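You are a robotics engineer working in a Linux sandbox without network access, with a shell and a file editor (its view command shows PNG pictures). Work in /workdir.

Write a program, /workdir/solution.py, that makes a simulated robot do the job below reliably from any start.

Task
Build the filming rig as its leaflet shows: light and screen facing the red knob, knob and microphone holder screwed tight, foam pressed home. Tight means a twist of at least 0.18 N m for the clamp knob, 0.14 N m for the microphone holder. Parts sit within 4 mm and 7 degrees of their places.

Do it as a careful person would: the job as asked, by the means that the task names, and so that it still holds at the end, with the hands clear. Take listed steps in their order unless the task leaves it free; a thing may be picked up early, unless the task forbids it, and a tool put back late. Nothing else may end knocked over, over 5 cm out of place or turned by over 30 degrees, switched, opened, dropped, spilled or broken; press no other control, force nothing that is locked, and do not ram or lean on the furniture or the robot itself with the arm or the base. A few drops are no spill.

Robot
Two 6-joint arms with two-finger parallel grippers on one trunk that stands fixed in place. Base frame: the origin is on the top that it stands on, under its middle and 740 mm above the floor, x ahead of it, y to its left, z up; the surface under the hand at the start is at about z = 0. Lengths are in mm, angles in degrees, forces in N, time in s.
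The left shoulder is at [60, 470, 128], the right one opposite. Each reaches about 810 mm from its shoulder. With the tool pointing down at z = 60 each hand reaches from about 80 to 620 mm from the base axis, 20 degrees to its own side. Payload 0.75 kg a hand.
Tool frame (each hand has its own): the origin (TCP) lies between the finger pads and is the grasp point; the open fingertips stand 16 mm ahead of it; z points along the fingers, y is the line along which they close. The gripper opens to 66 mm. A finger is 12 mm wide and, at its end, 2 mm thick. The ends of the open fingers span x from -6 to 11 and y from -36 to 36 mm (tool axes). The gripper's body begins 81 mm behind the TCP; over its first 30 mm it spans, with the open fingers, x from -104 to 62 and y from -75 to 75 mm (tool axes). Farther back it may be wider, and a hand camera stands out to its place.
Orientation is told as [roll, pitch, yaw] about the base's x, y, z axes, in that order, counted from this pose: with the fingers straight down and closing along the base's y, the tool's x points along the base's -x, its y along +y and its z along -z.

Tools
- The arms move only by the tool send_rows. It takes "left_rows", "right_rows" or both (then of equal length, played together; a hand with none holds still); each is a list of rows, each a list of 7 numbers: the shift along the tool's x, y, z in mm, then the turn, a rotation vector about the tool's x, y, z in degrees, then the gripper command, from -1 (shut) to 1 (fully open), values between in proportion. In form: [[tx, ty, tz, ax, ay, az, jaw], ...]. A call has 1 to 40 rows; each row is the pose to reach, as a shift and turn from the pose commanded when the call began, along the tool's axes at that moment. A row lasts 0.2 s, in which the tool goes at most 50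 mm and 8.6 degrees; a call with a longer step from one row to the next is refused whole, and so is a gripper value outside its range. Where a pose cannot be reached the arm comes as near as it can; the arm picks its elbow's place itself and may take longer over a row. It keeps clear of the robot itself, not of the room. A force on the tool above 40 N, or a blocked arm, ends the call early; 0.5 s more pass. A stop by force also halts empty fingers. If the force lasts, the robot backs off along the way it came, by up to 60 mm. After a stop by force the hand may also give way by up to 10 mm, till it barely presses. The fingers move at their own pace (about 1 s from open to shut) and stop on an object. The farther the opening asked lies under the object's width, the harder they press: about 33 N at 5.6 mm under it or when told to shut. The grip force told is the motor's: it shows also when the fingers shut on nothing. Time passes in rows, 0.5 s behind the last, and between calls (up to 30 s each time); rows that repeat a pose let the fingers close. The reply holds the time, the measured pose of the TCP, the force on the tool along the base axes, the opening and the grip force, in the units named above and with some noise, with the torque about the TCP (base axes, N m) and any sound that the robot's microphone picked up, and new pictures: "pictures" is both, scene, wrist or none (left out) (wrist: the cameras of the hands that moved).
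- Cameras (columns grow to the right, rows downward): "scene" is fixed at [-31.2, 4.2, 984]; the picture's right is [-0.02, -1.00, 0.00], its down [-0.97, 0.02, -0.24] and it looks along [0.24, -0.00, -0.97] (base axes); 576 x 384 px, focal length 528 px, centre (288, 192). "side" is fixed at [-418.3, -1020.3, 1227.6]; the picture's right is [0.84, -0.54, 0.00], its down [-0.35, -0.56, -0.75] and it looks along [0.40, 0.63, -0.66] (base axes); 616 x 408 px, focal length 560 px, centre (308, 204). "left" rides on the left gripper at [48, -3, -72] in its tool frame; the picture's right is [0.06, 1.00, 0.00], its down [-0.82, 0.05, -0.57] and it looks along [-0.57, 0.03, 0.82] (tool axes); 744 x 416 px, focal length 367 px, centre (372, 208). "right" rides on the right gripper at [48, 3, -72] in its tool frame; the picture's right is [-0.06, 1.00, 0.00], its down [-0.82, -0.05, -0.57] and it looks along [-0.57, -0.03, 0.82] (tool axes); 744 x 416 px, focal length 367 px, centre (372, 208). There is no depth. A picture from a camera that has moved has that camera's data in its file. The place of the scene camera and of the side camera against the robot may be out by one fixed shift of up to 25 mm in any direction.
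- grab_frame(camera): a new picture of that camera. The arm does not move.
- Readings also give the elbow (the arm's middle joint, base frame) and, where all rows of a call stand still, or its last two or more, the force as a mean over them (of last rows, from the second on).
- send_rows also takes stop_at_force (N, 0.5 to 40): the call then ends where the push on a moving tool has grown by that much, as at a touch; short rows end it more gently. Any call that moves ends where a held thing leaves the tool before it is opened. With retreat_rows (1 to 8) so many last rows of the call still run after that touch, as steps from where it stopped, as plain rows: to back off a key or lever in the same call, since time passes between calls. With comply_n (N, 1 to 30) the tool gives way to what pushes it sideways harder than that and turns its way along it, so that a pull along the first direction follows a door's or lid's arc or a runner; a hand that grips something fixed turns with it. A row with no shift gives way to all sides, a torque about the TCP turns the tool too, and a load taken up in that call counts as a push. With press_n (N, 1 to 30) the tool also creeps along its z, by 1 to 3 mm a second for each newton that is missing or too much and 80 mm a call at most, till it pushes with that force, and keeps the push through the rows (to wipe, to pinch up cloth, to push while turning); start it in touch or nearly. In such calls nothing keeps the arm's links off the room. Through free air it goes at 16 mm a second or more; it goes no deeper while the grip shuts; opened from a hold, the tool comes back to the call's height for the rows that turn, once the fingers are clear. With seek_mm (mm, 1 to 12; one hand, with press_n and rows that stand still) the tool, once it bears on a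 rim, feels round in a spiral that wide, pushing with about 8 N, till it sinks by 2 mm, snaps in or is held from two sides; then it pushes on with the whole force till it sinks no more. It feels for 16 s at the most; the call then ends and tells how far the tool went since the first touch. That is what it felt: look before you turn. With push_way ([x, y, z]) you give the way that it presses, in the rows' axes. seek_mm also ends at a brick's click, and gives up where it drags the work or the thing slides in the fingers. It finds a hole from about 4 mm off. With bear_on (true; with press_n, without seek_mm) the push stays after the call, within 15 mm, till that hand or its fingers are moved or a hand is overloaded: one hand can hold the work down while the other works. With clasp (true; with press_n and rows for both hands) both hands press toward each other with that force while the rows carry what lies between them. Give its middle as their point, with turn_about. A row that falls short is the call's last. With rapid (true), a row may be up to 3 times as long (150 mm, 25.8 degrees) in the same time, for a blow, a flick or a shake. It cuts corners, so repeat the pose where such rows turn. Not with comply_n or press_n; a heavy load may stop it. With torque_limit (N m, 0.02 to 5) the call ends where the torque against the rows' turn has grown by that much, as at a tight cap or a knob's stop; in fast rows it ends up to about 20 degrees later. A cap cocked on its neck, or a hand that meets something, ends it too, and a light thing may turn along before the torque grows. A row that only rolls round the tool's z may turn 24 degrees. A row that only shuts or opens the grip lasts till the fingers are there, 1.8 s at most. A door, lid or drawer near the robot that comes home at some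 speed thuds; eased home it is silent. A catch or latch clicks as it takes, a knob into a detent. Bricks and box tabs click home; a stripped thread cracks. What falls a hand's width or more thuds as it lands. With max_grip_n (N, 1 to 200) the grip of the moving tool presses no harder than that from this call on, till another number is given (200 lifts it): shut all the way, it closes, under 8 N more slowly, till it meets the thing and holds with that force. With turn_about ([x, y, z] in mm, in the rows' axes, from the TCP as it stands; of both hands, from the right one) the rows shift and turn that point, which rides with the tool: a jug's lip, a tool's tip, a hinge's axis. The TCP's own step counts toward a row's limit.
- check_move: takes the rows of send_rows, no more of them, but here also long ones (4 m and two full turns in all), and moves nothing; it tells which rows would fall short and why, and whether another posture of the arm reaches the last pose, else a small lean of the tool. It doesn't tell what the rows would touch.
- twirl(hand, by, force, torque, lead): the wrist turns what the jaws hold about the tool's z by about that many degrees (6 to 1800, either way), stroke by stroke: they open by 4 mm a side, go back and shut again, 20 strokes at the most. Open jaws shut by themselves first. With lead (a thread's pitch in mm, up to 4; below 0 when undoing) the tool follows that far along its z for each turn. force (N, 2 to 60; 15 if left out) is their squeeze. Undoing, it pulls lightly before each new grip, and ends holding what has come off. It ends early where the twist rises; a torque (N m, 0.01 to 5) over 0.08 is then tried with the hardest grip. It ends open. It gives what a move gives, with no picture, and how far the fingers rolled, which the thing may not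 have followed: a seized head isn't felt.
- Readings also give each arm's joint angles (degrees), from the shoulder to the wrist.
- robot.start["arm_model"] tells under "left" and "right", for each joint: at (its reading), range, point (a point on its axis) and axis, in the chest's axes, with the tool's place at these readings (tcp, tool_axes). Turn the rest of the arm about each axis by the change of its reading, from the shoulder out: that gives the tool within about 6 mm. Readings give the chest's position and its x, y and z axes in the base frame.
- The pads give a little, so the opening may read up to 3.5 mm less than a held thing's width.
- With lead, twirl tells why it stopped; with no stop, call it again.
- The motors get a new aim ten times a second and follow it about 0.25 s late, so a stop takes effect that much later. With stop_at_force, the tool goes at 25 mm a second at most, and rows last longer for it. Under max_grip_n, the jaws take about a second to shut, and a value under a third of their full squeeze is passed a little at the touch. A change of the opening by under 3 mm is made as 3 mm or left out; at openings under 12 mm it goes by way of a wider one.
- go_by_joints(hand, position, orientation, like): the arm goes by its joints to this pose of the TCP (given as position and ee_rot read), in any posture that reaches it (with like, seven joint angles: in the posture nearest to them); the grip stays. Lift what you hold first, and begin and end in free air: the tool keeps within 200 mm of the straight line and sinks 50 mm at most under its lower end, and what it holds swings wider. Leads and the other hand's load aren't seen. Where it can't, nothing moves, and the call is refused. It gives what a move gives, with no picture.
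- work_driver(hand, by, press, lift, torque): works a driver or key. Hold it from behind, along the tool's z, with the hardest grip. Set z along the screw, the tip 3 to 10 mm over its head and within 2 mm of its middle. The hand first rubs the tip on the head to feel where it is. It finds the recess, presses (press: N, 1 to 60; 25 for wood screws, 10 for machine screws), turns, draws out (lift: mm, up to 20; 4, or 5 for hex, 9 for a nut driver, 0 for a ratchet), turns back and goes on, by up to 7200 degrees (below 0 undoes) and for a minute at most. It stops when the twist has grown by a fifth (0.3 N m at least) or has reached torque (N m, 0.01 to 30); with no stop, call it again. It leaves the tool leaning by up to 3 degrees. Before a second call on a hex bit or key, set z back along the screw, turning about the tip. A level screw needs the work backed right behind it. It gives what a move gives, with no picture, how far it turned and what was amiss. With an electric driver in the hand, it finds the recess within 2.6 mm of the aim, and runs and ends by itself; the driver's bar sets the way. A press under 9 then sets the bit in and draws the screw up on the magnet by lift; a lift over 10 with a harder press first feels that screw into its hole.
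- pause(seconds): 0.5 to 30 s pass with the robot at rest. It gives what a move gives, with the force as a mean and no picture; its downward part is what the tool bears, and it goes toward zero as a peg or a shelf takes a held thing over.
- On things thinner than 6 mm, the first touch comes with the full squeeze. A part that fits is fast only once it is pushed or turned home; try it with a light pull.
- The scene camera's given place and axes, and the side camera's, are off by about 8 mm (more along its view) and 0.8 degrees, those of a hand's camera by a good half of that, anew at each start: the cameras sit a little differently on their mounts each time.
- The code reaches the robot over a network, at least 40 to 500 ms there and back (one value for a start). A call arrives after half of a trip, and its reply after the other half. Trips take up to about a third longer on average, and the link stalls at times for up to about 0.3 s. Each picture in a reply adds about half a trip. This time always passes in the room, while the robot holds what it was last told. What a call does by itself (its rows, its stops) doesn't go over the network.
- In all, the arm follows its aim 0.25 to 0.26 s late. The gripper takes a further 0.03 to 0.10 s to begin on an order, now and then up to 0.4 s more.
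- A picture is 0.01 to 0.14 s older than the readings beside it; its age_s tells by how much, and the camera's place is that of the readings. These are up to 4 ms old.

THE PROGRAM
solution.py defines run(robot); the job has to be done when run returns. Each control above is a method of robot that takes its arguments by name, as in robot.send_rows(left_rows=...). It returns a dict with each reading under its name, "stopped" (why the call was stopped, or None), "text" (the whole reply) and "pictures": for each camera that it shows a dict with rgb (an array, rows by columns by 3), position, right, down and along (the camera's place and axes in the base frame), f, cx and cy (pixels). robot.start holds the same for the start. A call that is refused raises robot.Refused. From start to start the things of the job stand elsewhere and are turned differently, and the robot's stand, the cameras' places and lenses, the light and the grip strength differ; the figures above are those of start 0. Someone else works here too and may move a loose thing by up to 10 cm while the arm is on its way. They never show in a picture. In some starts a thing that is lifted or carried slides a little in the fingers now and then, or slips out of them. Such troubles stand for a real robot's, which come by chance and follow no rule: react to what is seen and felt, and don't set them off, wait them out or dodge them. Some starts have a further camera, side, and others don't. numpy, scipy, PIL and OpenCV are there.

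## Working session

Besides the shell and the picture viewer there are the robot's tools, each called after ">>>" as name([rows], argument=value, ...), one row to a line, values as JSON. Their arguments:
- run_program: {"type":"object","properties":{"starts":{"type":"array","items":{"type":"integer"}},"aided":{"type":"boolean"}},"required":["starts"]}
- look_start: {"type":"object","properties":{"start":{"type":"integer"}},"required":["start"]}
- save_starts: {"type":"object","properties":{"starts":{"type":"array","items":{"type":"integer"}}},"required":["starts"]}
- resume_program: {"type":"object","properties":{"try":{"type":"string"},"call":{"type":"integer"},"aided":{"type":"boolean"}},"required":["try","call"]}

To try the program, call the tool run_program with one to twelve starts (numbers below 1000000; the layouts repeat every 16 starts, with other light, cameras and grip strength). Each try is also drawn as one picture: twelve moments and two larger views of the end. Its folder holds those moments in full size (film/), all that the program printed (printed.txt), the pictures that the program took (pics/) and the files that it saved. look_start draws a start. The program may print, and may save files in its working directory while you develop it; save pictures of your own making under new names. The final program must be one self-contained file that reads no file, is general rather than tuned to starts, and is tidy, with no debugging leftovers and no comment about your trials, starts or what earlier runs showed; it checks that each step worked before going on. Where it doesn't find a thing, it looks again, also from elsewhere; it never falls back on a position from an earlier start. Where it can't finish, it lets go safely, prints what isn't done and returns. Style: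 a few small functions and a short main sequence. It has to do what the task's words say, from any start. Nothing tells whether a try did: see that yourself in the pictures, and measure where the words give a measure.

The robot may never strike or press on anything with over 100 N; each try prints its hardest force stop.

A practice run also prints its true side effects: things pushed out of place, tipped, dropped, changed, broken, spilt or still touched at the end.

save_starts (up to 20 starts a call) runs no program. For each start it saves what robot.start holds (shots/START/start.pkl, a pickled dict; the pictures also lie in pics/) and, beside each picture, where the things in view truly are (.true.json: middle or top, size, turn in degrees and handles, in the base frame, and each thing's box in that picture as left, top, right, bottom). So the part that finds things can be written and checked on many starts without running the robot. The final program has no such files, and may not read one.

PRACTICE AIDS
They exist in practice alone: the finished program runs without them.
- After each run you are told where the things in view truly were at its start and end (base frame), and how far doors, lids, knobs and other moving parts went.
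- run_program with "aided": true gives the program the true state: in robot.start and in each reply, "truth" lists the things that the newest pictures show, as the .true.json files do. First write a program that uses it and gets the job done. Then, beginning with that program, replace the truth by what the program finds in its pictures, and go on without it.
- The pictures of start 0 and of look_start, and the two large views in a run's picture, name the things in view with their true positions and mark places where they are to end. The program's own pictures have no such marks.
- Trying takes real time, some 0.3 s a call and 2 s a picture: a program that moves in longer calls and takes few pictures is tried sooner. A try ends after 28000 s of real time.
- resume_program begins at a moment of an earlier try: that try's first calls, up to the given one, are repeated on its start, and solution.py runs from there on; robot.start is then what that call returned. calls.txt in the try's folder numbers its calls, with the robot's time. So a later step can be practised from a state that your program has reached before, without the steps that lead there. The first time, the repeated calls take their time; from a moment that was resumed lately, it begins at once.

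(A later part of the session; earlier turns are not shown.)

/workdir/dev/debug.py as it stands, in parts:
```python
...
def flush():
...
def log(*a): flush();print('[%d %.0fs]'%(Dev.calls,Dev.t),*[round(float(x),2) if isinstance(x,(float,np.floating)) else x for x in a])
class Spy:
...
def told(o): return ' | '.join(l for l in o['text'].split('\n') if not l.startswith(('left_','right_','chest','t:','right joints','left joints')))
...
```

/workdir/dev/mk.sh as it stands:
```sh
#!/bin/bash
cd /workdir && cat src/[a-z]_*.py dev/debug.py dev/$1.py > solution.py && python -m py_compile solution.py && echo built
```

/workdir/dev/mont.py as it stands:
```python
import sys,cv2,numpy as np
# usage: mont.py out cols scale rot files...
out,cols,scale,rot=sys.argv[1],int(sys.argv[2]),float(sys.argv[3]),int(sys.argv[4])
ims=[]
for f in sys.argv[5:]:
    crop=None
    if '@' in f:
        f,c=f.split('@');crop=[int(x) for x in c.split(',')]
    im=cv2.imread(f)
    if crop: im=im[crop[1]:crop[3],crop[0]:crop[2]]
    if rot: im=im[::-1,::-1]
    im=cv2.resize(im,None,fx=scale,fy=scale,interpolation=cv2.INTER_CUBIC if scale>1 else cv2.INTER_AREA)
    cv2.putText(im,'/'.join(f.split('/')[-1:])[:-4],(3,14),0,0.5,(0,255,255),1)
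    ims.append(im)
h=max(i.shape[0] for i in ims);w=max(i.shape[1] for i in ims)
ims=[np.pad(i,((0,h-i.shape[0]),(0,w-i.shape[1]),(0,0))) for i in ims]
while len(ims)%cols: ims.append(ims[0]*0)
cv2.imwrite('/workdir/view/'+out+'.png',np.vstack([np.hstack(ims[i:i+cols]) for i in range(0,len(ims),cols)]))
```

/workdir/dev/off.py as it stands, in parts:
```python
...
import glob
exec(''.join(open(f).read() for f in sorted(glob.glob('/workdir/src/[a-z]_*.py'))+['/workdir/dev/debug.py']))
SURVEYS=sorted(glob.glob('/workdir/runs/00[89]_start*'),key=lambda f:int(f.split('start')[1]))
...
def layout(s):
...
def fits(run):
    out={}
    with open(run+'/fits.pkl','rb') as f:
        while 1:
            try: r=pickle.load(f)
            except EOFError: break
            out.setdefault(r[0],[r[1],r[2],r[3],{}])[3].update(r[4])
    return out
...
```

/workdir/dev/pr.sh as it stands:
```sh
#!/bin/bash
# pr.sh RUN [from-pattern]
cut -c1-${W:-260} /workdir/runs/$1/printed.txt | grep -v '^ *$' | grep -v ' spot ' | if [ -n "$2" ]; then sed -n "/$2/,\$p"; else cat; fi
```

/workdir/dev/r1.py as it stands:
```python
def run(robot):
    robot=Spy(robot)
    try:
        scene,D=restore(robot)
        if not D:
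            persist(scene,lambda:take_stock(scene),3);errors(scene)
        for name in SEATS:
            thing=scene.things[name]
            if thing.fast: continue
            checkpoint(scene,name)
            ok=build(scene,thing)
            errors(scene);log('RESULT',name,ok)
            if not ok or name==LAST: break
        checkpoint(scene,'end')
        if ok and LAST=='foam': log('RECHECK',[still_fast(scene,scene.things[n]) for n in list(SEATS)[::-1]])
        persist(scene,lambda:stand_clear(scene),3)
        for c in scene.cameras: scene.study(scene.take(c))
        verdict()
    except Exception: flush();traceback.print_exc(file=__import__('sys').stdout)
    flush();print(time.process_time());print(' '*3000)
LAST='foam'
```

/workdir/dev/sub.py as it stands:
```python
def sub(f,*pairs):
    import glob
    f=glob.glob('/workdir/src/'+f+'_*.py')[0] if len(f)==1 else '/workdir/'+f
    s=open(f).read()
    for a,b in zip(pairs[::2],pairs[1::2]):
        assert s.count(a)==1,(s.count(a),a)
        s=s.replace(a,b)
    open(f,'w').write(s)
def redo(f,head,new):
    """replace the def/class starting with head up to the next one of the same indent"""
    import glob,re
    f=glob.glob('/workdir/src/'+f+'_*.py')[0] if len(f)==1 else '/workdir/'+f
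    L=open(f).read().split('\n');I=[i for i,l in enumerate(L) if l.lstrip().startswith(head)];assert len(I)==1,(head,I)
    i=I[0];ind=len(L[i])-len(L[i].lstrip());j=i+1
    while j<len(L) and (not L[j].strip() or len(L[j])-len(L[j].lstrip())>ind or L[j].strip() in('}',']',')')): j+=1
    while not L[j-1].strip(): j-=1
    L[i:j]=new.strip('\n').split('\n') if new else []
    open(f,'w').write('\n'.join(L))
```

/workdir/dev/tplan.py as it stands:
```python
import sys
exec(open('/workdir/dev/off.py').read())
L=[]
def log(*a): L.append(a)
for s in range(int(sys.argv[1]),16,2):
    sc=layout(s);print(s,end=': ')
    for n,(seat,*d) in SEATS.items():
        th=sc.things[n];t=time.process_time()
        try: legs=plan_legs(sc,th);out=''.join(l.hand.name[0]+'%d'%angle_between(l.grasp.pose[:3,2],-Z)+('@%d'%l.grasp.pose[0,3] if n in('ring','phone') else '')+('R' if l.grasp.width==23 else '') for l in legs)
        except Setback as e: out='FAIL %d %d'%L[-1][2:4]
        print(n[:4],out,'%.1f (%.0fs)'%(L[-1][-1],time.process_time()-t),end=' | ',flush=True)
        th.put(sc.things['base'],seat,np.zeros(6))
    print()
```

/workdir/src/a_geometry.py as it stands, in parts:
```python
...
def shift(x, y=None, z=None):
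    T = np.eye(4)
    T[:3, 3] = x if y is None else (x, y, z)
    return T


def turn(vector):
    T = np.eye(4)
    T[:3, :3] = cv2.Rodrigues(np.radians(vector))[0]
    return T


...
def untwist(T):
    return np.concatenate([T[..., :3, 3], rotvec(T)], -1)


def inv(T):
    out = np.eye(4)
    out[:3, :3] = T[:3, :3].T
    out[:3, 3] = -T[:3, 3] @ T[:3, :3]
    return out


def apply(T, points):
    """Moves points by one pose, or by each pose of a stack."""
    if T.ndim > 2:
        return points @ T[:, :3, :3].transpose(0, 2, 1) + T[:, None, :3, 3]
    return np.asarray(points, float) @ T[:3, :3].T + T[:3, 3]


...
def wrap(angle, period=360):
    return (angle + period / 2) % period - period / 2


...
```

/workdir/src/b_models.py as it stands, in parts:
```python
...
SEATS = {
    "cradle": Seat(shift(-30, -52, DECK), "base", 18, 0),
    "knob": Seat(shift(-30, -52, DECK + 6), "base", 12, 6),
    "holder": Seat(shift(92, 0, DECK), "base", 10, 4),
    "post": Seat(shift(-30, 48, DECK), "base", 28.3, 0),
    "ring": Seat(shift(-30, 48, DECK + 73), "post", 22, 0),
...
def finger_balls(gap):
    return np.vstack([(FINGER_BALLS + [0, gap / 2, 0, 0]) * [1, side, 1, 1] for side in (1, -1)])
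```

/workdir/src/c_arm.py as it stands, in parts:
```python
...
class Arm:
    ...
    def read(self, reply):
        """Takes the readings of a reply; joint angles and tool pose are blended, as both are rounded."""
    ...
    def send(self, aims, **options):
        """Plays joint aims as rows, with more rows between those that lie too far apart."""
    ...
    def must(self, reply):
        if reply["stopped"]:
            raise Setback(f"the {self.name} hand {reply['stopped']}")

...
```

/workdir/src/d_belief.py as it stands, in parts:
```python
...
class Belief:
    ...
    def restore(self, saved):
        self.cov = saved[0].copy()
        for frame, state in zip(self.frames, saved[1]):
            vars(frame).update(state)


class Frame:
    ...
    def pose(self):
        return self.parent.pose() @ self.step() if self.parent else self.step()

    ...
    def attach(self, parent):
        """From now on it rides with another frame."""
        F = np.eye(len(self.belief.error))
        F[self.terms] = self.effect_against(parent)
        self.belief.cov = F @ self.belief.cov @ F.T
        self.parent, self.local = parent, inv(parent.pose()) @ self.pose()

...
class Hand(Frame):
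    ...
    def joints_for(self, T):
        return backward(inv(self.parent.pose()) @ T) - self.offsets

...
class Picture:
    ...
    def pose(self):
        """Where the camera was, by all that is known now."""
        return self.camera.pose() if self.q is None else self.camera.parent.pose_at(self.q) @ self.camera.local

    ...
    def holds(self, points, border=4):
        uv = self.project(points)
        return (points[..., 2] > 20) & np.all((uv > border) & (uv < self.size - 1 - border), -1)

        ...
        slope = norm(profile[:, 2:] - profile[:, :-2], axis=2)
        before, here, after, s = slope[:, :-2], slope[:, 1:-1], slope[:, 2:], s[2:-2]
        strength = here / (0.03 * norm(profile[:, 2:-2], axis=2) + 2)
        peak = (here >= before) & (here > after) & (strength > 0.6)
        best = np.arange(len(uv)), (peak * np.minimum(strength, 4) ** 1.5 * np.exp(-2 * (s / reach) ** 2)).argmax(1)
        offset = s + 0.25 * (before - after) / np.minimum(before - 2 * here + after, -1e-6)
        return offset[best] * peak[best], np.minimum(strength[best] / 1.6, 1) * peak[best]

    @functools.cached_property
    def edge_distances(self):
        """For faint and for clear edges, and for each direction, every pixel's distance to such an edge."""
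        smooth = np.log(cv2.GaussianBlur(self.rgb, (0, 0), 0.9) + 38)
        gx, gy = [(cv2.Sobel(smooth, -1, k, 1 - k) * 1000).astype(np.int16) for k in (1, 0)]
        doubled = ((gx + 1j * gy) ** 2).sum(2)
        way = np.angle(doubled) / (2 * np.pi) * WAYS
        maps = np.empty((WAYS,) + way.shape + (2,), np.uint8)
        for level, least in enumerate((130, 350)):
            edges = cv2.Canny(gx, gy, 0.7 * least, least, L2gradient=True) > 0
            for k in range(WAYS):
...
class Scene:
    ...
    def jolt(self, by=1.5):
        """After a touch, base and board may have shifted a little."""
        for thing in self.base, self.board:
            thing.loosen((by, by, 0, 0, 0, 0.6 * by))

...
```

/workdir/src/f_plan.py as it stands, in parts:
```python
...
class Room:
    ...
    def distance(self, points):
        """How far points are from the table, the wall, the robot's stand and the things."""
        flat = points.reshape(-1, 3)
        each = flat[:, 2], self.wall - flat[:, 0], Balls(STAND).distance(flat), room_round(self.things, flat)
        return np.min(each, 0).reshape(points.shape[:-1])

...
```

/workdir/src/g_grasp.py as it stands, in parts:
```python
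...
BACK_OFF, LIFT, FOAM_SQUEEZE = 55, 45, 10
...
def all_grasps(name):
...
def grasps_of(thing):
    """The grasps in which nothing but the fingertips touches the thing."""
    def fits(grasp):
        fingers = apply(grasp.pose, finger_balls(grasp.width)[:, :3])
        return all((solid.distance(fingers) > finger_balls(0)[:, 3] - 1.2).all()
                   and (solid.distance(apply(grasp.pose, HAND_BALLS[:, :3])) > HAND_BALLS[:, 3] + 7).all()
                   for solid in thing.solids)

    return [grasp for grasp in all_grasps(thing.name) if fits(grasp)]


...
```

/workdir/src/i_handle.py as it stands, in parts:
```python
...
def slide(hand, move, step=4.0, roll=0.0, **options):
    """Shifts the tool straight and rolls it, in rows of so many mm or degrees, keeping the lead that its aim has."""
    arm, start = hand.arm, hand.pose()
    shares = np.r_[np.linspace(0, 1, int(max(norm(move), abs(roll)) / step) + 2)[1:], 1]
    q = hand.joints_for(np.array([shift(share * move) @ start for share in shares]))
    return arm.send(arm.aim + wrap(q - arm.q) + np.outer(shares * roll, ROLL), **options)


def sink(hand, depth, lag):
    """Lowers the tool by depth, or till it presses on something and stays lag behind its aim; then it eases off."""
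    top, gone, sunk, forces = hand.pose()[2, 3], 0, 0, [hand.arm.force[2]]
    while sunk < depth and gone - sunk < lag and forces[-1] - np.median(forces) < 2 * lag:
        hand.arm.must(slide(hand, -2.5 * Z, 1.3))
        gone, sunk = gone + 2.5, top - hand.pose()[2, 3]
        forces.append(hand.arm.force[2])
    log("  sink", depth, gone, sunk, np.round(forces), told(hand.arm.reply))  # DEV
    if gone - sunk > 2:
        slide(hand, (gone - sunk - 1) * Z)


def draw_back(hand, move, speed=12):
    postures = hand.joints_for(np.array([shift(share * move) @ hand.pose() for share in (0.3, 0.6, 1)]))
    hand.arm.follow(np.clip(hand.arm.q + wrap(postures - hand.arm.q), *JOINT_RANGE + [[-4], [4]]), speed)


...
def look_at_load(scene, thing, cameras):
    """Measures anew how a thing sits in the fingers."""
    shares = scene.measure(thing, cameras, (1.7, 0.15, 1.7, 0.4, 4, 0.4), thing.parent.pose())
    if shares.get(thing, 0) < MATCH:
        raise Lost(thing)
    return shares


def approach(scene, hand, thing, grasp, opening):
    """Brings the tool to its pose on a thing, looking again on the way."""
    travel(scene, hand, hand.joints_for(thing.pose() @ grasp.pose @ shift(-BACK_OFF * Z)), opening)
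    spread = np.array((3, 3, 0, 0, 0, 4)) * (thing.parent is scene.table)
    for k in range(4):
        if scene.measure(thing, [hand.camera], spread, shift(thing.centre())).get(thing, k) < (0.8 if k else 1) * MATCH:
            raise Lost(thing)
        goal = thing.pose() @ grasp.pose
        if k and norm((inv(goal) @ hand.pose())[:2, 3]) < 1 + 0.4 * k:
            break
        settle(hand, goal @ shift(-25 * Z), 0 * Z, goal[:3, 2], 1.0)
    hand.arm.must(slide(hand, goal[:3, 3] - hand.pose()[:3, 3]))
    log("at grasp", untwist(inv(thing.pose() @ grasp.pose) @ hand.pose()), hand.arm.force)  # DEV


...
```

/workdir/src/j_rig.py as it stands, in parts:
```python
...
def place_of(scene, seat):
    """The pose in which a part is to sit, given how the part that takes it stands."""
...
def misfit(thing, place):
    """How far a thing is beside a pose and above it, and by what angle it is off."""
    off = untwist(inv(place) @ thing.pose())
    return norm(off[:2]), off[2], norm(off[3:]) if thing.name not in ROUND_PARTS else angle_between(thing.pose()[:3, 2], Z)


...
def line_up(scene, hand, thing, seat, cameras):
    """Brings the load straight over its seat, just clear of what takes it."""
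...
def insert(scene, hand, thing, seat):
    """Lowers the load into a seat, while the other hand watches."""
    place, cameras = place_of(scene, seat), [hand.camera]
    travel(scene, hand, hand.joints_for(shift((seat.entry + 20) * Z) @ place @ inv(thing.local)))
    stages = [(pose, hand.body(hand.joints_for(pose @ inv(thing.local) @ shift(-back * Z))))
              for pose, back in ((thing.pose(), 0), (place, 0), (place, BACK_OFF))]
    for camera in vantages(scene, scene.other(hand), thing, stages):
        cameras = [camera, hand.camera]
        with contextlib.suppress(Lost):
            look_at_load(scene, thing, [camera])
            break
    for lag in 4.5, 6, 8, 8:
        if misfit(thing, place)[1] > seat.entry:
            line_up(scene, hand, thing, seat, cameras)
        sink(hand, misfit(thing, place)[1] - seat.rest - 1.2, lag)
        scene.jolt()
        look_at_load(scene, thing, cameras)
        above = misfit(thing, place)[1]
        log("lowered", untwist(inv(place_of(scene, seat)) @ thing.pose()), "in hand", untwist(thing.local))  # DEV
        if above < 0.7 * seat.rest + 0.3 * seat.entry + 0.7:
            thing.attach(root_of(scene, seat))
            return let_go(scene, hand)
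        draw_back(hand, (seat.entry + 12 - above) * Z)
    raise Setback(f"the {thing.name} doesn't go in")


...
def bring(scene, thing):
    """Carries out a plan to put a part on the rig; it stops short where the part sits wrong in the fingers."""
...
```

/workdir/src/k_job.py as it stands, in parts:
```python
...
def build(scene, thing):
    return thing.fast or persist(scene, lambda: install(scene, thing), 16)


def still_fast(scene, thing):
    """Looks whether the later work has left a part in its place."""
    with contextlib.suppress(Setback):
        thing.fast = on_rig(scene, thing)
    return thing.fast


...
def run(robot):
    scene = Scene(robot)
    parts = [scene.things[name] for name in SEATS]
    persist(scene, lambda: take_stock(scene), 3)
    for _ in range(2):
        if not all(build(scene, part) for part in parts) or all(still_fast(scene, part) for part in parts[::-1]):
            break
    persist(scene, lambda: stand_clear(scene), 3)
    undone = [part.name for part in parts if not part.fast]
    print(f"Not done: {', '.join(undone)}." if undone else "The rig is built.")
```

View /workdir/view/a.png

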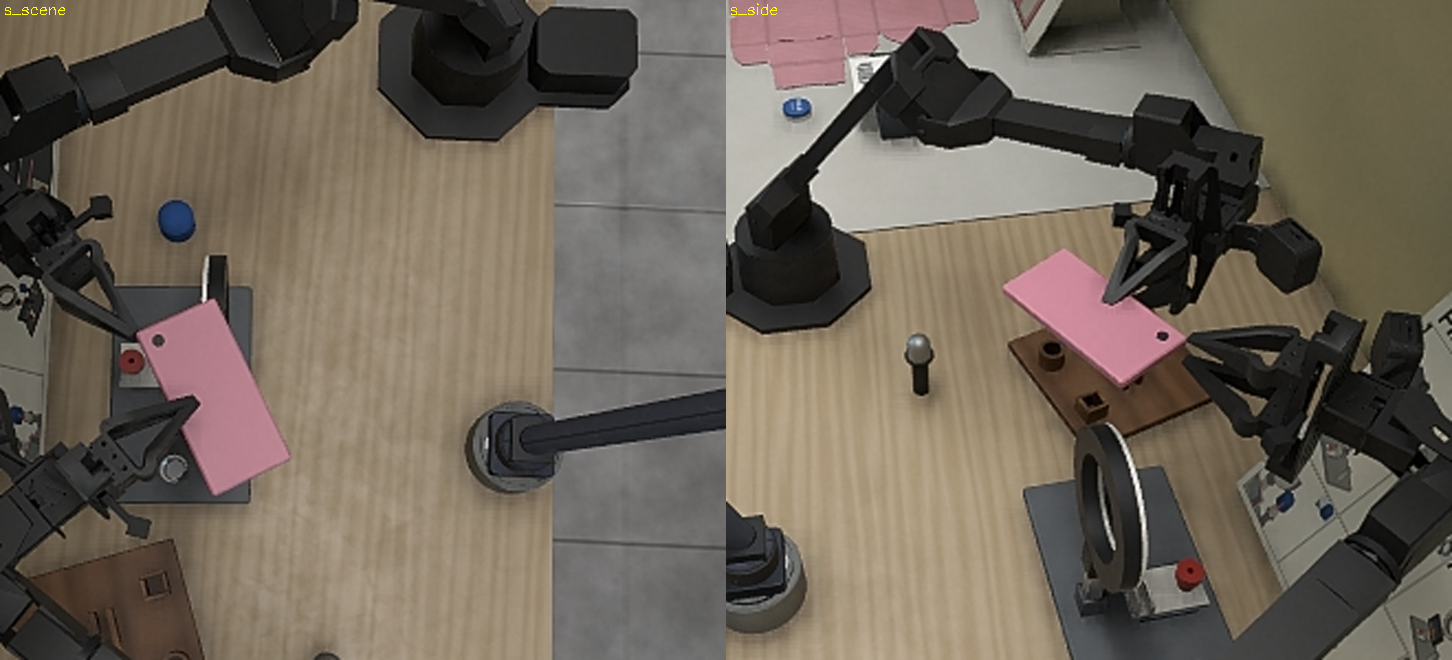

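```bash
cd /workdir && python dev/mont.py a 2 2.2 0 runs/027_start3/s_scene.png@0,0,330,300 runs/027_start3/s_side.png@286,108,616,408; grep -v '^ *$' runs/027_start3/printed.txt | grep "right\|left_con\|left_tor"; cat runs/027_start3/pics/*scene.json | tail -c 400
```

```text
left_contact_force: [0.3, 8.9, 2.4]
left_torque: [-0.17, -0.21, 0.25]
right_position: [403.0, -54.9, 345.8]
right_ee_rot: [91.8, 0.5, 42.6]
right_contact_force: [29.0, -8.8, 1.9]
right_torque: [0.19, 0.03, 0.48]
right_finger_gap: 22.8
right_grip_force: 0.0
right_joint angles: [29.3, 43.7, 0.0, 39.5, 93.4, 103.0, 7.9]
right_elbow: [278.0, -348.0, 304.0]
right joints allow a turn about the tool's z of: [160.0, -180.0]
{"position": [289.2, 133.2, 1093.7], "right": [-0.9992, -0.0389, 0.0], "down": [-0.0386, 0.991, -0.1281], "along": [0.005, -0.128, -0.9918], "f": 437.1, "cx": 288.0, "cy": 192.0, "age_s": 0.11}
```

View /workdir/view/a.png

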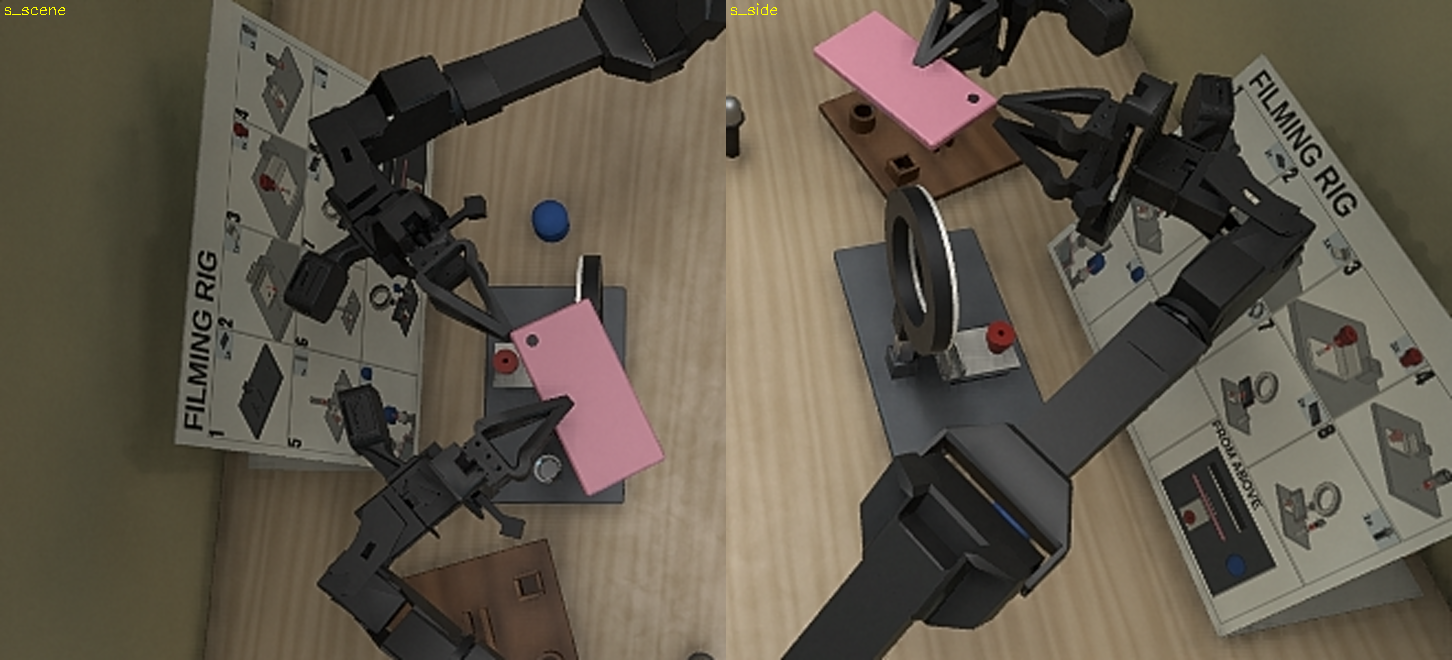

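```bash
cd /workdir && cat > /tmp/ed.py <<'EOF'
import sys; sys.path.insert(0,'/workdir/dev')
from sub import *
sub('g','''@functools.cache
def grasps_of(thing):
    """The grasps in which nothing but the fingertips touches the thing."""''','''def stand_off(thing, grasp):
    """How far back from a grasp the fingers can move sideways without touching the thing."""
    fingers = np.vstack([finger_balls(gap)[:, :3] for gap in (0, grasp.width)])
    for back in range(20, 100, 5):
        if min(solid.distance(apply(grasp.pose, fingers - back * Z)).min() for solid in thing.solids) > 8:
            break
    return back


@functools.cache
def grasps_of(thing):
    """The grasps in which nothing but the fingertips touches the thing, and from which they soon come clear."""''',
'if fits(grasp)]','if fits(grasp) and stand_off(thing, grasp) <= BACK_OFF - 10]')
sub('i','goal @ shift(-25 * Z)','goal @ shift(-stand_off(thing, grasp) * Z)')
EOF
python /tmp/ed.py; cat > /tmp/t.py <<'EOF'
exec(open('/workdir/dev/off.py').read())
sc=layout(1)
for n in SEATS: print(n,len(list(all_grasps(n))),stand_off(sc.things[n],next(all_grasps(n))),collections.Counter(stand_off(sc.things[n],g) for g in grasps_of(sc.things[n])))
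EOF
python /tmp/t.py; (python dev/tplan.py 0 > /tmp/a0 & python dev/tplan.py 1 > /tmp/a1; wait); sort -n /tmp/a0 /tmp/a1 | sed 's/ ([0-9]s)//g'
```

```text
cradle 84 50 Counter({35: 17, 30: 17, 20: 10, 45: 8, 40: 6})
knob 32 30 Counter({30: 14, 25: 8, 40: 4, 20: 4, 35: 2})
holder 24 35 Counter({35: 18, 30: 6})
post 24 35 Counter({35: 11, 30: 7, 20: 4, 25: 2})
ring 442 45 Counter({30: 130, 35: 78, 45: 52, 25: 52, 40: 26})
phone 286 35 Counter({35: 82, 40: 44, 45: 30})
microphone 24 35 Counter({30: 12, 35: 7, 40: 4})
foam 14 40 Counter({40: 13, 35: 1})
0: crad r0 2.6 | knob r0 3.0 | hold r59 2.9 | post r29 1.6 | ring l90@-6R 2.4 | phon l29@64 7.3 | micr l14 1.5 | foam r0 2.3 | 
1: crad r0 2.6 | knob r0 3.0 | hold r50 3.0 | post l14 1.3 | ring l39@-1 1.5 | phon l59@-61 5.0 | micr r45 2.0 | foam r0 2.4 | 
2: crad l14 5.1 | knob r0 2.9 | hold r59 2.9 | post l0 1.1 | ring l19@0 1.5 | phon r45@60 9.2 | micr l45 2.1 | foam r0 2.4 | 
3: crad r0 2.4 | knob r14 3.1 | hold l59 2.9 | post l29 1.6 | ring l0@-3l39@6 4.0 | phon l0@3l59@61 7.4 | micr l14 1.4 | foam r59 5.6 | 
4: crad r0 2.7 | knob r14 3.2 | hold r59 2.9 | post l14 1.5 | ring l90@-3R 1.8 | phon l0@3l59@61 7.2 | micr l14 1.4 | foam r0 2.4 | 
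5: crad r0 2.4 | knob r14 3.1 | hold r59 3.4 | post l0 1.1 | ring l19@-5 1.4 | phon l45@0r45@64 8.0 | micr r29 2.7 | foam r0 2.4 | 
6: crad l0 2.7 | knob r0 3.0 | hold r39 2.9 | post l14 1.3 | ring l39@-1 1.5 | phon l59@-64 5.5 | micr r59 3.0 | foam r0 2.4 | 
7: crad r0 2.5 | knob r14 3.1 | hold r59 2.9 | post l14 1.5 | ring l90@3R 1.9 | phon l0@3l45@48 8.8 | micr l0 1.4 | foam r0 2.3 | 
8: crad r0 2.4 | knob r0 2.9 | hold r39 3.1 | post l0 1.1 | ring l39@18 3.1 | phon l45@0r29@64 9.6 | micr l29 2.0 | foam r0 2.4 | 
9: crad r0 2.7 | knob r14 3.1 | hold r59 2.9 | post l14 1.5 | ring l39@-6 1.7 | phon l75@-62 4.7 | micr l45 2.1 | foam r0 2.4 | 
10: crad r0 2.4 | knob r14 3.0 | hold r39 2.9 | post l14 1.5 | ring l39@-6 1.7 | phon l29@-64 7.0 | micr l0r14 3.6 | foam r0 2.3 | 
11: crad r0 2.4 | knob r0 2.9 | hold r70 3.4 | post l0 1.3 | ring l0@3l90@0R 5.2 | phon l45@0r59@-64 7.2 | micr l45 2.0 | foam r0 2.5 | 
12: crad r0 2.4 | knob r0 3.0 | hold r39 3.0 | post l0 1.1 | ring l19@-39 4.3 | phon l45@64 6.6 | micr l14 1.4 | foam r45 3.4 | 
13: crad r0 2.4 | knob r0 2.9 | hold r70 3.3 | post l14 1.4 | ring l19@38 3.2 | phon l29@64 8.2 | micr l14 1.4 | foam r0 3.0 | 
14: crad r0 2.4 | knob r0 2.9 | hold l80 3.8 | post l0 1.1 | ring l59@7 2.3 | phon l45@64 5.3 | micr l45 2.7 | foam r14 2.9 | 
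15: crad r0 2.4 | knob r14 3.0 | hold r39 3.1 | post l14 1.6 | ring l90@-3R 2.1 | phon l29@64 7.3 | micr l14 1.4 | foam r0 2.4 | 
```

```bash
cd /workdir && W=220 dev/pr.sh 025_start3 "RESULT cradle" | head -22;  W=220 dev/pr.sh 025_start4 "CHECKPOINT post" | grep -v "trials" | sed '/CHECKPOINT ring/q' | cut -c1-200
```

```text
[77 190s] RESULT cradle True
[78 193s] CHECKPOINT knob
[78 193s] plan knob 12 14 [3.1] 3.05
[78 193s] leg right [   5.36    0.     28.9    -0.   -165.     -0.  ] [431.79 -78.32  21.3 ]
  pic 31 right knob 1.00/94
[83 210s]   settle 1 [ 0.02 -0.22 -0.78] [ 0.06  0.   -0.09 -0.07  0.13  0.12]
  pic 32 right knob 0.26/80
  trials 0.06 0.02 0.26
Setback: the knob isn't where it was.
[84 210s] SETBACK the knob isn't where it was
  pic 33 left base 0.90/26
  pic 34 left base 0.91/44 foam 1.00/22
  pic 35 left base 0.95/75
  pic 37 right base 0.94/189 crad 0.86/91 boar 0.99/52 post 0.93/26 ring 0.98/50 phon 0.96/17 foam 1.00/30
  pic 38 right base 0.92/83 crad 0.88/145 hold 1.00/17 micr 0.94/51 foam 1.00/19
[106 265s] find knob 0.8 [ 177.17 -171.33    0.  ] [0. 0. 0.]
[106 265s] plan knob 14 14 [3.] 3.02
[106 265s] leg right [  0.    0.   24.5   0.  180.    0. ] [431.24 -78.64  21.3 ]
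  pic 41 right base 0.93/29 hold 0.93/46 knob 0.97/107
[109 276s]   settle 1 [-0.62 -0.38 -0.89] [-0.1  -0.05 -0.04  0.11  0.02 -0.2 ]
  pic 42 right knob 0.97/146
[111 279s] at grasp [-0.86  0.62 -0.36 -0.02  0.04 -0.3 ] [0.4 1.8 5. ]
[305 756s] CHECKPOINT post
[305 756s] plan post 24 39 [1.5] 1.53
[305 756s] leg left [   3.8    0.    86.6   -0.  -165.    -0. ] [360.7  -41.93  15.3 ]
  pic 79 left base 0.99/95 crad 0.95/181 knob 0.97/53 boar 0.77/225 micr 0.97/130 post 0.93/102
[310 773s]   settle 2 [-0.15 -0.66 -0.35] [ 0.01  1.75 -0.8   0.23  0.31  0.99]
  pic 80 left base 1.00/29 crad 0.94/174 knob 1.00/32 boar 0.71/247 micr 0.97/110 post 0.96/120
[312 776s] at grasp [-0.43 -0.3   0.57  0.09 -0.17 -0.11] [ 1.  -2.2  3.5]
[313 777s] gripped post 15.0 16 21.7
  pic 81 left base 0.99/89 crad 0.95/157 knob 0.96/29 boar 0.70/211 micr 0.96/58 post 0.86/143
[315 779s] lifted [-0.18 -0.27  0.05 -1.12  0.24  0.13] 15.0
[317 792s] vantage right 57 2.75 [ 386.7  -107.95  134.88]
  pic 82 right base 0.97/266 crad 0.91/215 knob 0.98/70 hold 0.91/97 boar 0.91/313 ring 0.95/114 phon 0.97/34 micr 1.00/18 post 0.96/140
  pic 83 right base 0.98/274 crad 0.92/218 knob 1.00/70 hold 0.87/97 boar 0.90/309 ring 0.92/114 phon 0.89/34 micr 1.00/18 post 0.97/140
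  pic 84 left base 0.95/205 crad 0.93/71 knob 0.98/71 boar 0.91/81 post 0.87/143
[321 801s] hover [ 0.1  -2.79 61.29 -0.91  1.21  2.12] in hand [-18.67   1.02  83.5    1.09 165.2   -0.88]
[323 808s]   settle 2 [-0.05 -0.38  0.14] [-0.18  1.59 -0.83 -0.17  0.5   0.82]
  pic 85 right base 0.96/245 crad 0.91/201 knob 0.97/70 hold 0.90/97 boar 0.92/309 ring 0.95/114 phon 0.95/34 post 0.99/138
  pic 86 left base 0.94/221 crad 0.95/88 knob 0.98/79 boar 0.91/64 post 0.94/141
[325 808s] hover [-0.42  0.09 34.92  0.14  0.11 -0.16] in hand [-18.53   1.02  83.39   0.77 165.26  -0.86]
[331 817s]   sink 33.72 15.0 9.73 [4. 2. 3. 2. 3. 3. 5.] 
  pic 87 right base 0.96/238 crad 0.93/197 knob 0.97/61 hold 0.90/97 boar 0.92/309 ring 0.95/114 phon 0.93/34 post 1.00/109
  pic 88 left base 0.97/232 crad 0.85/104 knob 0.99/85 boar 0.98/57 post 0.87/124
[334 819s] lowered [ 0.86  0.43 25.01 -0.    0.16 -0.25] in hand [-18.73   0.9   83.31   0.45 165.15  -0.76]
  pic 89 right base 0.97/247 crad 0.93/199 knob 1.00/70 hold 0.90/97 boar 0.91/309 ring 0.95/114 phon 0.94/34 post 1.00/136
  pic 90 left base 0.96/230 crad 0.96/74 knob 0.94/80 boar 0.88/63 post 0.87/141
[337 822s] hover [ 2.91  0.53 34.19  0.29  0.01  0.7 ] in hand [-18.55   0.73  83.37   0.39 165.28  -0.59]
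[339 828s]   settle 2 [-0.08  0.37  0.15] [-0.19  1.51 -0.7  -0.13  0.33  0.97]
  pic 91 right base 0.96/245 crad 0.90/201 knob 0.99/70 hold 0.91/97 boar 0.92/309 ring 0.95/114 phon 0.98/34 post 0.99/136
  pic 92 left base 0.96/222 crad 0.94/90 knob 0.97/79 boar 0.98/62 post 0.95/142
[341 828s] hover [ 0.05  0.33 34.1   0.1  -0.04  0.16] in hand [-18.51   0.82  83.74   0.4  165.33  -0.62]
[348 839s]   sink 32.9 17.5 9.15 [3. 3. 3. 2. 2. 5. 5. 6.] 
  pic 93 right base 0.96/240 crad 0.91/196 knob 0.99/67 hold 0.92/97 boar 0.91/309 ring 0.96/114 phon 0.97/34 post 0.99/118
  pic 94 left base 0.98/228 crad 0.87/105 knob 0.96/83 boar 0.98/56 post 0.89/131
[351 840s] lowered [ 0.96  0.34 27.77 -0.15  0.1   0.07] in hand [-18.79   0.78  83.18   0.31 165.08  -0.63]
  pic 95 right base 0.97/252 crad 0.90/197 knob 1.00/70 hold 0.92/97 boar 0.91/309 ring 0.94/114 phon 0.95/34 post 0.99/136
  pic 96 left base 0.97/226 crad 0.98/75 knob 1.00/79 boar 0.95/63 post 0.92/138
[354 843s] hover [ 1.94  0.21 35.53  0.17  0.28  0.71] in hand [-18.84   0.89  84.16   0.3  165.31  -0.74]
[355 847s]   settle 1 [ 0.34 -0.27  0.23] [-0.22  1.45 -0.57 -0.08  0.26  0.89]
  pic 97 right base 0.96/243 crad 0.90/199 knob 1.00/70 hold 0.92/97 boar 0.90/309 ring 0.94/114 phon 0.97/34 post 1.00/138
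  pic 98 left base 0.98/222 crad 0.96/99 knob 0.95/79 boar 0.93/63 post 0.94/141
[357 847s] hover [-0.28 -0.58 35.03 -0.06 -0.01  0.07] in hand [-18.74   0.7   83.68   0.52 165.22  -0.56]
[364 858s]   sink 33.83 17.5 9.42 [4. 3. 3. 3. 3. 4. 5. 5.] 
  pic 99 right base 0.97/240 crad 0.88/199 knob 1.00/66 hold 0.90/97 boar 0.91/309 ring 0.95/114 phon 0.99/34 post 1.00/134
  pic 100 left base 0.94/227 crad 0.83/105 knob 0.97/83 boar 0.96/56 post 0.88/128
[367 859s] lowered [ 0.43 -0.08 28.23 -0.15  0.22  0.38] in hand [-18.84   0.75  83.54   0.5  165.09  -0.59]
  pic 101 right base 0.97/248 crad 0.90/199 knob 1.00/70 hold 0.91/97 boar 0.89/309 ring 0.95/114 phon 0.99/34 post 1.00/136
  pic 102 left base 0.98/227 crad 0.98/73 knob 0.97/80 boar 0.92/60 post 0.89/139
[370 862s] hover [ 2.04  0.56 34.37  0.31  0.07  1.49] in hand [-18.8    0.72  83.65   0.41 165.16  -0.56]
[372 869s]   settle 2 [0.32 0.04 0.34] [-0.2   1.4  -0.4  -0.08  0.14  0.97]
  pic 103 right base 0.96/245 crad 0.91/199 knob 0.97/70 hold 0.91/97 boar 0.91/309 ring 0.95/114 phon 0.99/34 post 1.00/137
  pic 104 left base 0.98/222 crad 0.95/87 knob 0.98/79 boar 0.96/63 post 0.96/141
[374 869s] hover [ 0.05 -0.37 34.69  0.01  0.03  0.16] in hand [-18.8    0.68  83.59   0.52 165.12  -0.48]
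[382 880s]   sink 33.49 20.0 9.52 [ 4.  2.  2.  3. -0.  2.  5.  6.  7.] 
  pic 105 right base 0.96/241 crad 0.92/197 knob 0.98/68 hold 0.91/97 boar 0.91/309 ring 0.95/114 phon 0.93/34 post 1.00/134
  pic 106 left base 0.95/226 crad 0.83/106 knob 0.98/83 boar 0.94/56 post 0.88/138
[385 882s] lowered [ 0.83  0.43 29.12 -0.08  0.12  0.24] in hand [-19.22   0.89  83.31   0.68 164.77  -0.7 ]
Setback: the post doesn't go in.
[386 885s] SETBACK the post doesn't go in
[388 888s] plan post 1 40 [0.7] 0.74
[388 888s] leg left [   3.34   -0.11   85.44   -0.68 -164.77    0.7 ] [361.02 -42.15  15.3 ]
[389 890s] vantage right 59 2.5 [ 337.76 -106.84  127.98]
  pic 107 right base 0.95/300 crad 0.93/203 knob 0.99/72 hold 0.94/70 boar 0.90/163 micr 0.97/79 post 0.98/140
  pic 108 right base 0.96/300 crad 0.93/208 knob 0.98/72 hold 0.95/70 boar 0.91/163 micr 0.98/79 post 0.98/140
  pic 109 left base 0.97/211 crad 0.99/73 knob 0.98/73 boar 0.89/79 post 0.95/141
[393 895s] hover [ 1.24 -2.45 54.04 -0.42  0.24  0.5 ] in hand [-19.1    0.53  83.02  -0.38 164.7   -0.71]
[394 900s]   settle 1 [-0.33  0.31 -2.47] [-0.08  1.13 -0.32 -0.33  0.07  1.24]
  pic 110 right base 0.94/271 crad 0.95/184 knob 0.97/66 hold 0.93/70 boar 0.99/103 micr 0.98/79 post 0.97/143
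  pic 111 left base 0.96/223 crad 0.89/106 knob 0.97/83 boar 0.96/59 post 0.91/139
[396 900s] hover [ 0.36  0.17 31.86 -0.02 -0.31  0.32] in hand [-19.09   0.49  83.01  -0.07 164.74  -0.64]
[403 910s]   sink 30.66 17.5 12.77 [2. 2. 1. 2. 2. 4. 1. 4.] 
  pic 112 right base 0.93/266 crad 0.94/183 knob 0.98/47 hold 0.97/70 boar 1.00/104 micr 0.97/79 post 0.98/98
  pic 113 left base 0.96/235 crad 0.83/123 knob 0.99/87 boar 0.97/40 post 0.87/114
[406 912s] lowered [ 0.77 -0.11 18.79 -0.05 -0.22  0.45] in hand [-19.24   0.42  83.06   0.06 164.68  -0.56]
  pic 114 right base 0.94/281 crad 0.91/189 knob 0.97/72 hold 0.97/70 boar 0.96/131 micr 0.96/79 post 0.87/138
  pic 115 left base 0.97/222 crad 0.96/73 knob 0.98/78 boar 0.93/62 post 0.97/137
[409 915s] hover [ 0.8  -0.44 36.71  0.26  0.52  1.33] in hand [-19.37   0.53  86.54  -0.38 165.55  -0.94]
[413 926s]   settle 4 [-0.25  0.33 -0.26] [-0.18  1.07 -0.07 -0.16 -0.13  0.95]
  pic 116 right base 0.96/276 crad 0.91/185 knob 0.97/72 hold 0.97/70 boar 0.94/120 micr 0.98/79 post 0.95/134
  pic 117 left base 0.98/221 crad 0.99/91 knob 0.98/79 boar 0.94/65 post 0.95/140
[415 926s] hover [ 0.36  0.04 37.14 -0.29 -0.56 -0.1 ] in hand [-18.74   0.27  83.55  -0.36 165.17  -0.54]
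[432 949s]   sink 35.94 42.5 37.92 [ 4.  3.  3. -1.  2.  2.  2.  2.  1.  2.  2.  1.  2.  2.  2.  2.  3.  3.] 
  pic 118 right base 0.93/261 crad 0.97/173 hold 0.96/70 boar 1.00/54 micr 0.98/79 post 0.98/66
  pic 119 left base 0.99/252 crad 0.85/134 knob 0.99/95 boar 0.90/21 post 0.92/89
[435 950s] lowered [ 0.17 -0.6  -0.54 -0.37 -0.23  0.47] in hand [-18.57   0.22  83.41   0.03 165.26  -0.38]
  pic 120 left base 0.95/206 crad 0.98/273 knob 0.96/73 boar 0.89/111 post 0.87/92
  pic 121 right base 0.96/275 crad 0.95/189 knob 0.98/72 hold 0.95/70 boar 0.93/223 ring 0.92/15 phon 0.93/18 micr 0.99/79 post 0.97/128
[439 956s] inspect post [-0.46  0.43 -0.52  0.81 -0.25  0.68] [0.3  0.31 0.36 0.17 0.17 0.36]
[439 956s] errors base [ 4. -6. -0.] crad [ 4. -6. -1.] knob [ 4. -6. -1.] hold [ 4. -7.  0.] post [ 4. -6. -2.] boar [ 5. -8.  0.] ring [ 5. -9. -1.] phon [ 5. -8. -0.] micr [ 5. -4. -1.] foam [ 1. -
[439 956s] RESULT post True
[440 959s] CHECKPOINT ring
```

```bash
cd /workdir && cat > /tmp/ed.py <<'EOF'
import sys; sys.path.insert(0,'/workdir/dev')
from sub import *
redo('i','def sink(','''
def wiggle(hand, radius):
    """Takes the aim round a level spiral and back, which helps a part over the edge of its seat."""
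    shares = np.linspace(0, 1, 20)
    circles = [apply(turn(1080 * share * Z), radius * np.sin(np.pi * share) * X) for share in shares]
    q = hand.joints_for(np.array([shift(move) @ hand.pose() for move in circles]))
    hand.arm.must(hand.arm.send(hand.arm.aim + wrap(q - hand.arm.q)))


def sink(hand, depth, lag, play=0):
    """Lowers the tool by depth, or till it presses on something and stays lag behind its aim; then it eases off.

    Where it stalls, it wiggles by so much play and goes on if that helps.
    """
    top, gone, sunk, forces = hand.pose()[2, 3], 0, 0, [hand.arm.force[2]]
    while sunk < depth:
        before = sunk
        stalled = gone - sunk > lag or forces[-1] - np.median(forces) > 2 * lag
        if not stalled:
            hand.arm.must(slide(hand, -2.5 * Z, 1.3))
            gone += 2.5
        elif play and depth - sunk > 3:
            wiggle(hand, play)
            log("  wiggle", gone, sunk, top - hand.pose()[2, 3], hand.arm.force)  # DEV
        sunk = top - hand.pose()[2, 3]
        forces.append(hand.arm.force[2])
        if stalled and sunk < before + 0.7:
            break
    log("  sink", depth, gone, sunk, np.round(forces), told(hand.arm.reply))  # DEV
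    if gone - sunk > 2:
        slide(hand, (gone - sunk - 1) * Z)
''')
sub('j','''    for lag in 4.5, 6, 8, 8:''','''    for lag in 5, 7, 9, 11:''','seat.rest - 1.2, lag)','seat.rest - 1.2, lag, 2.5 + 0.25 * lag)')
sub('k','''        if not all(build(scene, part) for part in parts) or all(still_fast(scene, part) for part in parts[::-1]):
''','''        if not all(build(scene, part) for part in parts) or all(still_fast(scene, name) for name in ("ring", "phone")):
''','''def still_fast(scene, thing):
    """Looks whether the later work has left a part in its place."""
''','''def still_fast(scene, name):
    """Looks whether the later work has left in its place a part that nothing but its weight holds."""
    thing = scene.things[name]
''')
sub('dev/r1.py','[still_fast(scene,scene.things[n]) for n in list(SEATS)[::-1]]','[still_fast(scene,n) for n in ("ring","phone")]')
EOF
python /tmp/ed.py; cat > dev/e10.py <<'EOF'
def run(robot):
    robot=Spy(robot)
    try:
        scene,D=restore(robot)
        th=scene.things[D['label']];seat=SEATS[th.name]
        global let_go
        old=let_go;H=[]
        let_go=lambda s,h: H.append(h)
        bring(scene,th);hand=H[-1]
        for off in [(0,0),(1.3,0),(-1.3,0),(0,1.3),(0,-1.3),(2,2),(-2.5,0)]:
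            th.attach(hand);draw_back(hand,(seat.entry+12)*Z)
            s2=seat._replace(pose=seat.pose@shift(*off,0));cams=[h.camera for h in scene.hands]
            log('OFFSET',off)
            line_up(scene,hand,th,s2,cams)
            sink(hand,misfit(th,place_of(scene,seat))[1]-seat.rest-1.2,5,3.75)
            scene.jolt();look_at_load(scene,th,cams)
            log("lowered", untwist(inv(place_of(scene, seat)) @ th.pose()),untwist(scene.base.pose()))
    except Exception: flush();traceback.print_exc(file=__import__('sys').stdout)
    print(' '*3000)
EOF
dev/mk.sh e10
```

```text
built
```

>>> resume_program(try="025_start4", call=305)

```text
start 4: the program ran to its end; ended at 1044 s after 194 calls; force stops 0; side effects: rig post is still touched; picture: runs/028_start4/film.png
truly, at the start (base frame, mm): filming rig base middle [328.0, 12.0, 22.0], turned -179.0 degrees; square post middle [380.0, 169.0, 60.0], turned -88.0 degrees; ring light middle [509.0, 223.0, 104.0], turned -88.0 degrees; phone cradle middle [239.0, -199.0, 17.0], turned -128.0 degrees; phone middle [444.0, 221.0, 47.0], turned -88.0 degrees; microphone middle [223.0, 194.0, 45.0], turned 148.0 degrees; clamp knob middle [319.0, -350.0, 13.0], turned 63.0 degrees; microphone holder middle [380.0, -164.0, 14.0], turned 93.0 degrees; foam cover middle [426.0, -287.0, 21.0], turned 131.0 degrees; parts board middle [444.0, 221.0, 20.0], turned -88.0 degrees; leaflet middle [612.0, -156.0, 133.0], turned -96.0 degrees
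truly, at the end (base frame, mm): filming rig base middle [327.0, 12.0, 22.0], turned -180.0 degrees; square post middle [361.0, -35.0, 108.0], turned -179.0 degrees; ring light middle [509.0, 222.0, 104.0], turned -88.0 degrees; phone cradle middle [357.0, 42.0, 33.0], turned -180.0 degrees; phone middle [444.0, 221.0, 47.0], turned -88.0 degrees; microphone middle [223.0, 194.0, 45.0], turned 148.0 degrees; clamp knob middle [357.0, 64.0, 35.0], turned -63.0 degrees; microphone holder middle [235.0, 12.0, 48.0], turned -59.0 degrees; foam cover middle [426.0, -287.0, 21.0], turned 131.0 degrees; leaflet middle [612.0, -156.0, 133.0], turned -96.0 degrees; parts board middle [444.0, 221.0, 20.0], turned -88.0 degrees
```

```bash
cd /workdir; W=150 dev/pr.sh 028_start4 | grep -v "pic \|trials\|settle"
```

```text
[305 756s] RESTORED /workdir/runs/025_start4/ck_305.pkl post
[305 756s] plan post 24 39 [1.5] 1.53
[305 756s] leg left [   3.8    0.    86.6   -0.  -165.    -0. ] [360.7  -41.93  15.3 ]
[312 775s] at grasp [-0.39 -0.13  0.79 -0.2   0.02 -0.22] [ 0.7 -0.8  3.5]
[313 777s] gripped post 15.0 16 20.5
[315 779s] lifted [-0.09  0.05 -0.26  0.49  2.4   0.15] 15.0
[317 792s] vantage right 52 2.69 [ 326.02 -148.17  164.54]
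[321 797s] hover [-2.19 -1.88 57.92 -0.19  0.76  0.82] in hand [-20.38  -0.34  87.28 119.43 120.04  15.7 ]
[325 804s] hover [-0.03  0.05 38.18  0.06 -0.37 -0.2 ] in hand [-19.19  -0.21  83.45 119.12 119.89  15.7 ]
[333 820s]   wiggle 17.5 12.25 8.19 [-2.4  2.9 -3.4]
[333 820s]   sink 36.98 17.5 8.19 [ 1.  2.  4.  2.  3.  1.  3.  3. -3.] 
[336 822s] lowered [-0.77  1.11 37.5   1.14 -0.01 -0.56] in hand [-18.76  -0.15  83.41 118.98 120.2   15.33]
[339 824s] hover [-0.23 -0.   37.31  0.94 -0.28 -0.02] in hand [-18.79  -0.13  83.55 118.85 120.28  15.26]
[342 828s] hover [-0.12  0.02 35.27 -0.15  0.14  0.16] in hand [-18.77  -0.08  83.49 118.84 120.24  15.2 ]
[358 850s]   sink 34.07 40.0 34.96 [4. 3. 2. 2. 3. 3. 3. 1. 1. 1. 2. 2. 3. 2. 2. 2. 4.] 
[361 852s] lowered [-0.23  0.46 -3.09  0.69 -0.11  0.52] in hand [-19.66   0.3   86.67 119.3  119.85  14.58]
[362 856s] OFFSET (0, 0)
[364 856s] hover [-0.14 -1.53 32.33  1.11 -0.06  1.48] in hand [-21.1    0.17  90.37 119.4  120.12  14.66]
[368 862s] hover [ 0.08  0.13 34.58  0.07  0.06  0.42] in hand [-21.09   0.18  90.45 119.46 120.12  14.72]
[378 880s]   wiggle 22.5 15.35 10.15 [-6.   9.6 -5. ]
[378 880s]   sink 33.38 22.5 10.15 [ 3.  0.  1.  2.  3.  3.  3.  4.  5.  6. -5.] 
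[381 881s] lowered [-0.23  0.23 34.59  1.07  0.57 -0.03] [330.9    6.47  -0.7    0.     0.   179.85]
[382 885s] OFFSET (1.3, 0)
[384 885s] hover [-2.54 -0.66 86.86  1.99  1.13  1.  ] in hand [-21.06   0.32  89.98 119.54 119.91  14.85]
[388 891s] hover [ 0.06  0.5  42.01 -0.29 -0.32 -0.77] in hand [-18.71   0.3   82.89 118.37 120.37  14.95]
[406 916s]   sink 40.81 45.0 41.3 [2. 3. 4. 4. 2. 3. 1. 2. 2. 3. 2. 2. 2. 2. 2. 2. 1. 1. 3.] 
[409 917s] lowered [-0.16 -0.15 -4.89  0.47  0.41  0.53] [330.91   6.46  -0.7    0.     0.   179.86]
[410 920s] OFFSET (-1.3, 0)
[412 920s] hover [ 0.57 -0.98 45.64  0.4   0.35  1.48] in hand [-18.64  -0.09  82.82 119.16 119.9   15.37]
[415 924s] hover [ 0.41  0.01 33.19  0.07  0.01  0.06] in hand [-19.04  -0.01  84.07 119.14 120.01  15.21]
[430 944s]   sink 31.99 37.5 33.39 [3. 3. 3. 2. 3. 3. 3. 2. 1. 2. 2. 2. 2. 2. 1. 2.] 
[433 946s] lowered [-0.3  -0.05 -0.21  0.57 -0.09  0.34] [331.01   6.53  -0.7    0.     0.   179.87]
[434 949s] OFFSET (0, 1.3)
[436 949s] hover [ 0.4  -2.5  43.33  0.75 -0.19  1.33] in hand [-18.61   0.19  83.51 118.92 120.19  14.89]
[441 957s] hover [-0.67  0.3  34.2  -0.03  0.04  0.23] in hand [-18.48   0.11  83.35 119.05 120.11  14.89]
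[447 969s]   wiggle 12.5 7.45 2.59 [-1.3  2.  -3.2]
[447 969s]   sink 33.0 12.5 2.59 [ 2.  3.  2.  2.  3.  5. -3.] 
[450 971s] lowered [-1.13 -0.12 35.47  0.99  0.08  0.22] [331.05   6.66  -0.7    0.     0.   179.82]
[451 975s] OFFSET (0, -1.3)
[453 975s] hover [-1.53 -0.09 88.52  1.04  0.78  1.13] in hand [-18.6    0.34  83.41 118.77 119.77  15.09]
[457 981s] hover [-0.39 -0.38 25.37  1.21  0.28 -0.08] in hand [-20.6    0.17  90.74 119.66 120.39  14.35]
[464 995s]   wiggle 15.0 9.37 3.79 [ 0.  -0.4 -1.9]
[464 995s]   sink 24.17 15.0 3.79 [ 4.  3.  3. -1.  2.  2.  3. -2.] 
[467 997s] lowered [-2.11 -1.04 38.55  2.18  0.87 -0.46] [331.07   6.67  -0.7    0.     0.   179.82]
[468 1000s] OFFSET (2, 2)
[470 1000s] hover [-4.33 -4.03 87.35  2.21  1.34 -0.23] in hand [-17.28  -0.23  82.7  118.16 121.3   14.84]
[474 1007s] hover [-0.38 -0.29 32.78  0.41  0.14  0.42] in hand [-17.91  -0.2   84.3  118.85 121.24  14.42]
[480 1019s]   wiggle 12.5 6.04 3.49 [ 4.5 -6.9 -0.2]
[480 1019s]   sink 31.58 12.5 3.49 [ 3.  2.  2.  2.  5.  6. -0.] 
[483 1020s] lowered [ 0.35  0.65 32.79  1.43  0.42  0.76] [331.15   6.81  -0.7    0.     0.   179.85]
[484 1024s] OFFSET (-2.5, 0)
[486 1024s] hover [ 2.36 -0.55 80.9   2.09  1.05  2.71] in hand [-18.6   -0.3   87.38 120.27 120.65  14.49]
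[489 1028s] hover [ 0.2   0.25 37.45 -0.04 -0.11 -0.23] in hand [-17.47  -0.24  83.84 119.66 120.82  14.46]
[496 1042s]   wiggle 15.0 9.96 3.07 [-3.7  5.7 -4.1]
[496 1042s]   sink 36.25 15.0 3.07 [ 4.  3. -1.  1.  3.  4.  5. -4.] 
[499 1043s] lowered [-3.46  0.14 45.52  0.81  0.31 -0.44] [331.13   6.69  -0.7    0.     0.   179.83]
```

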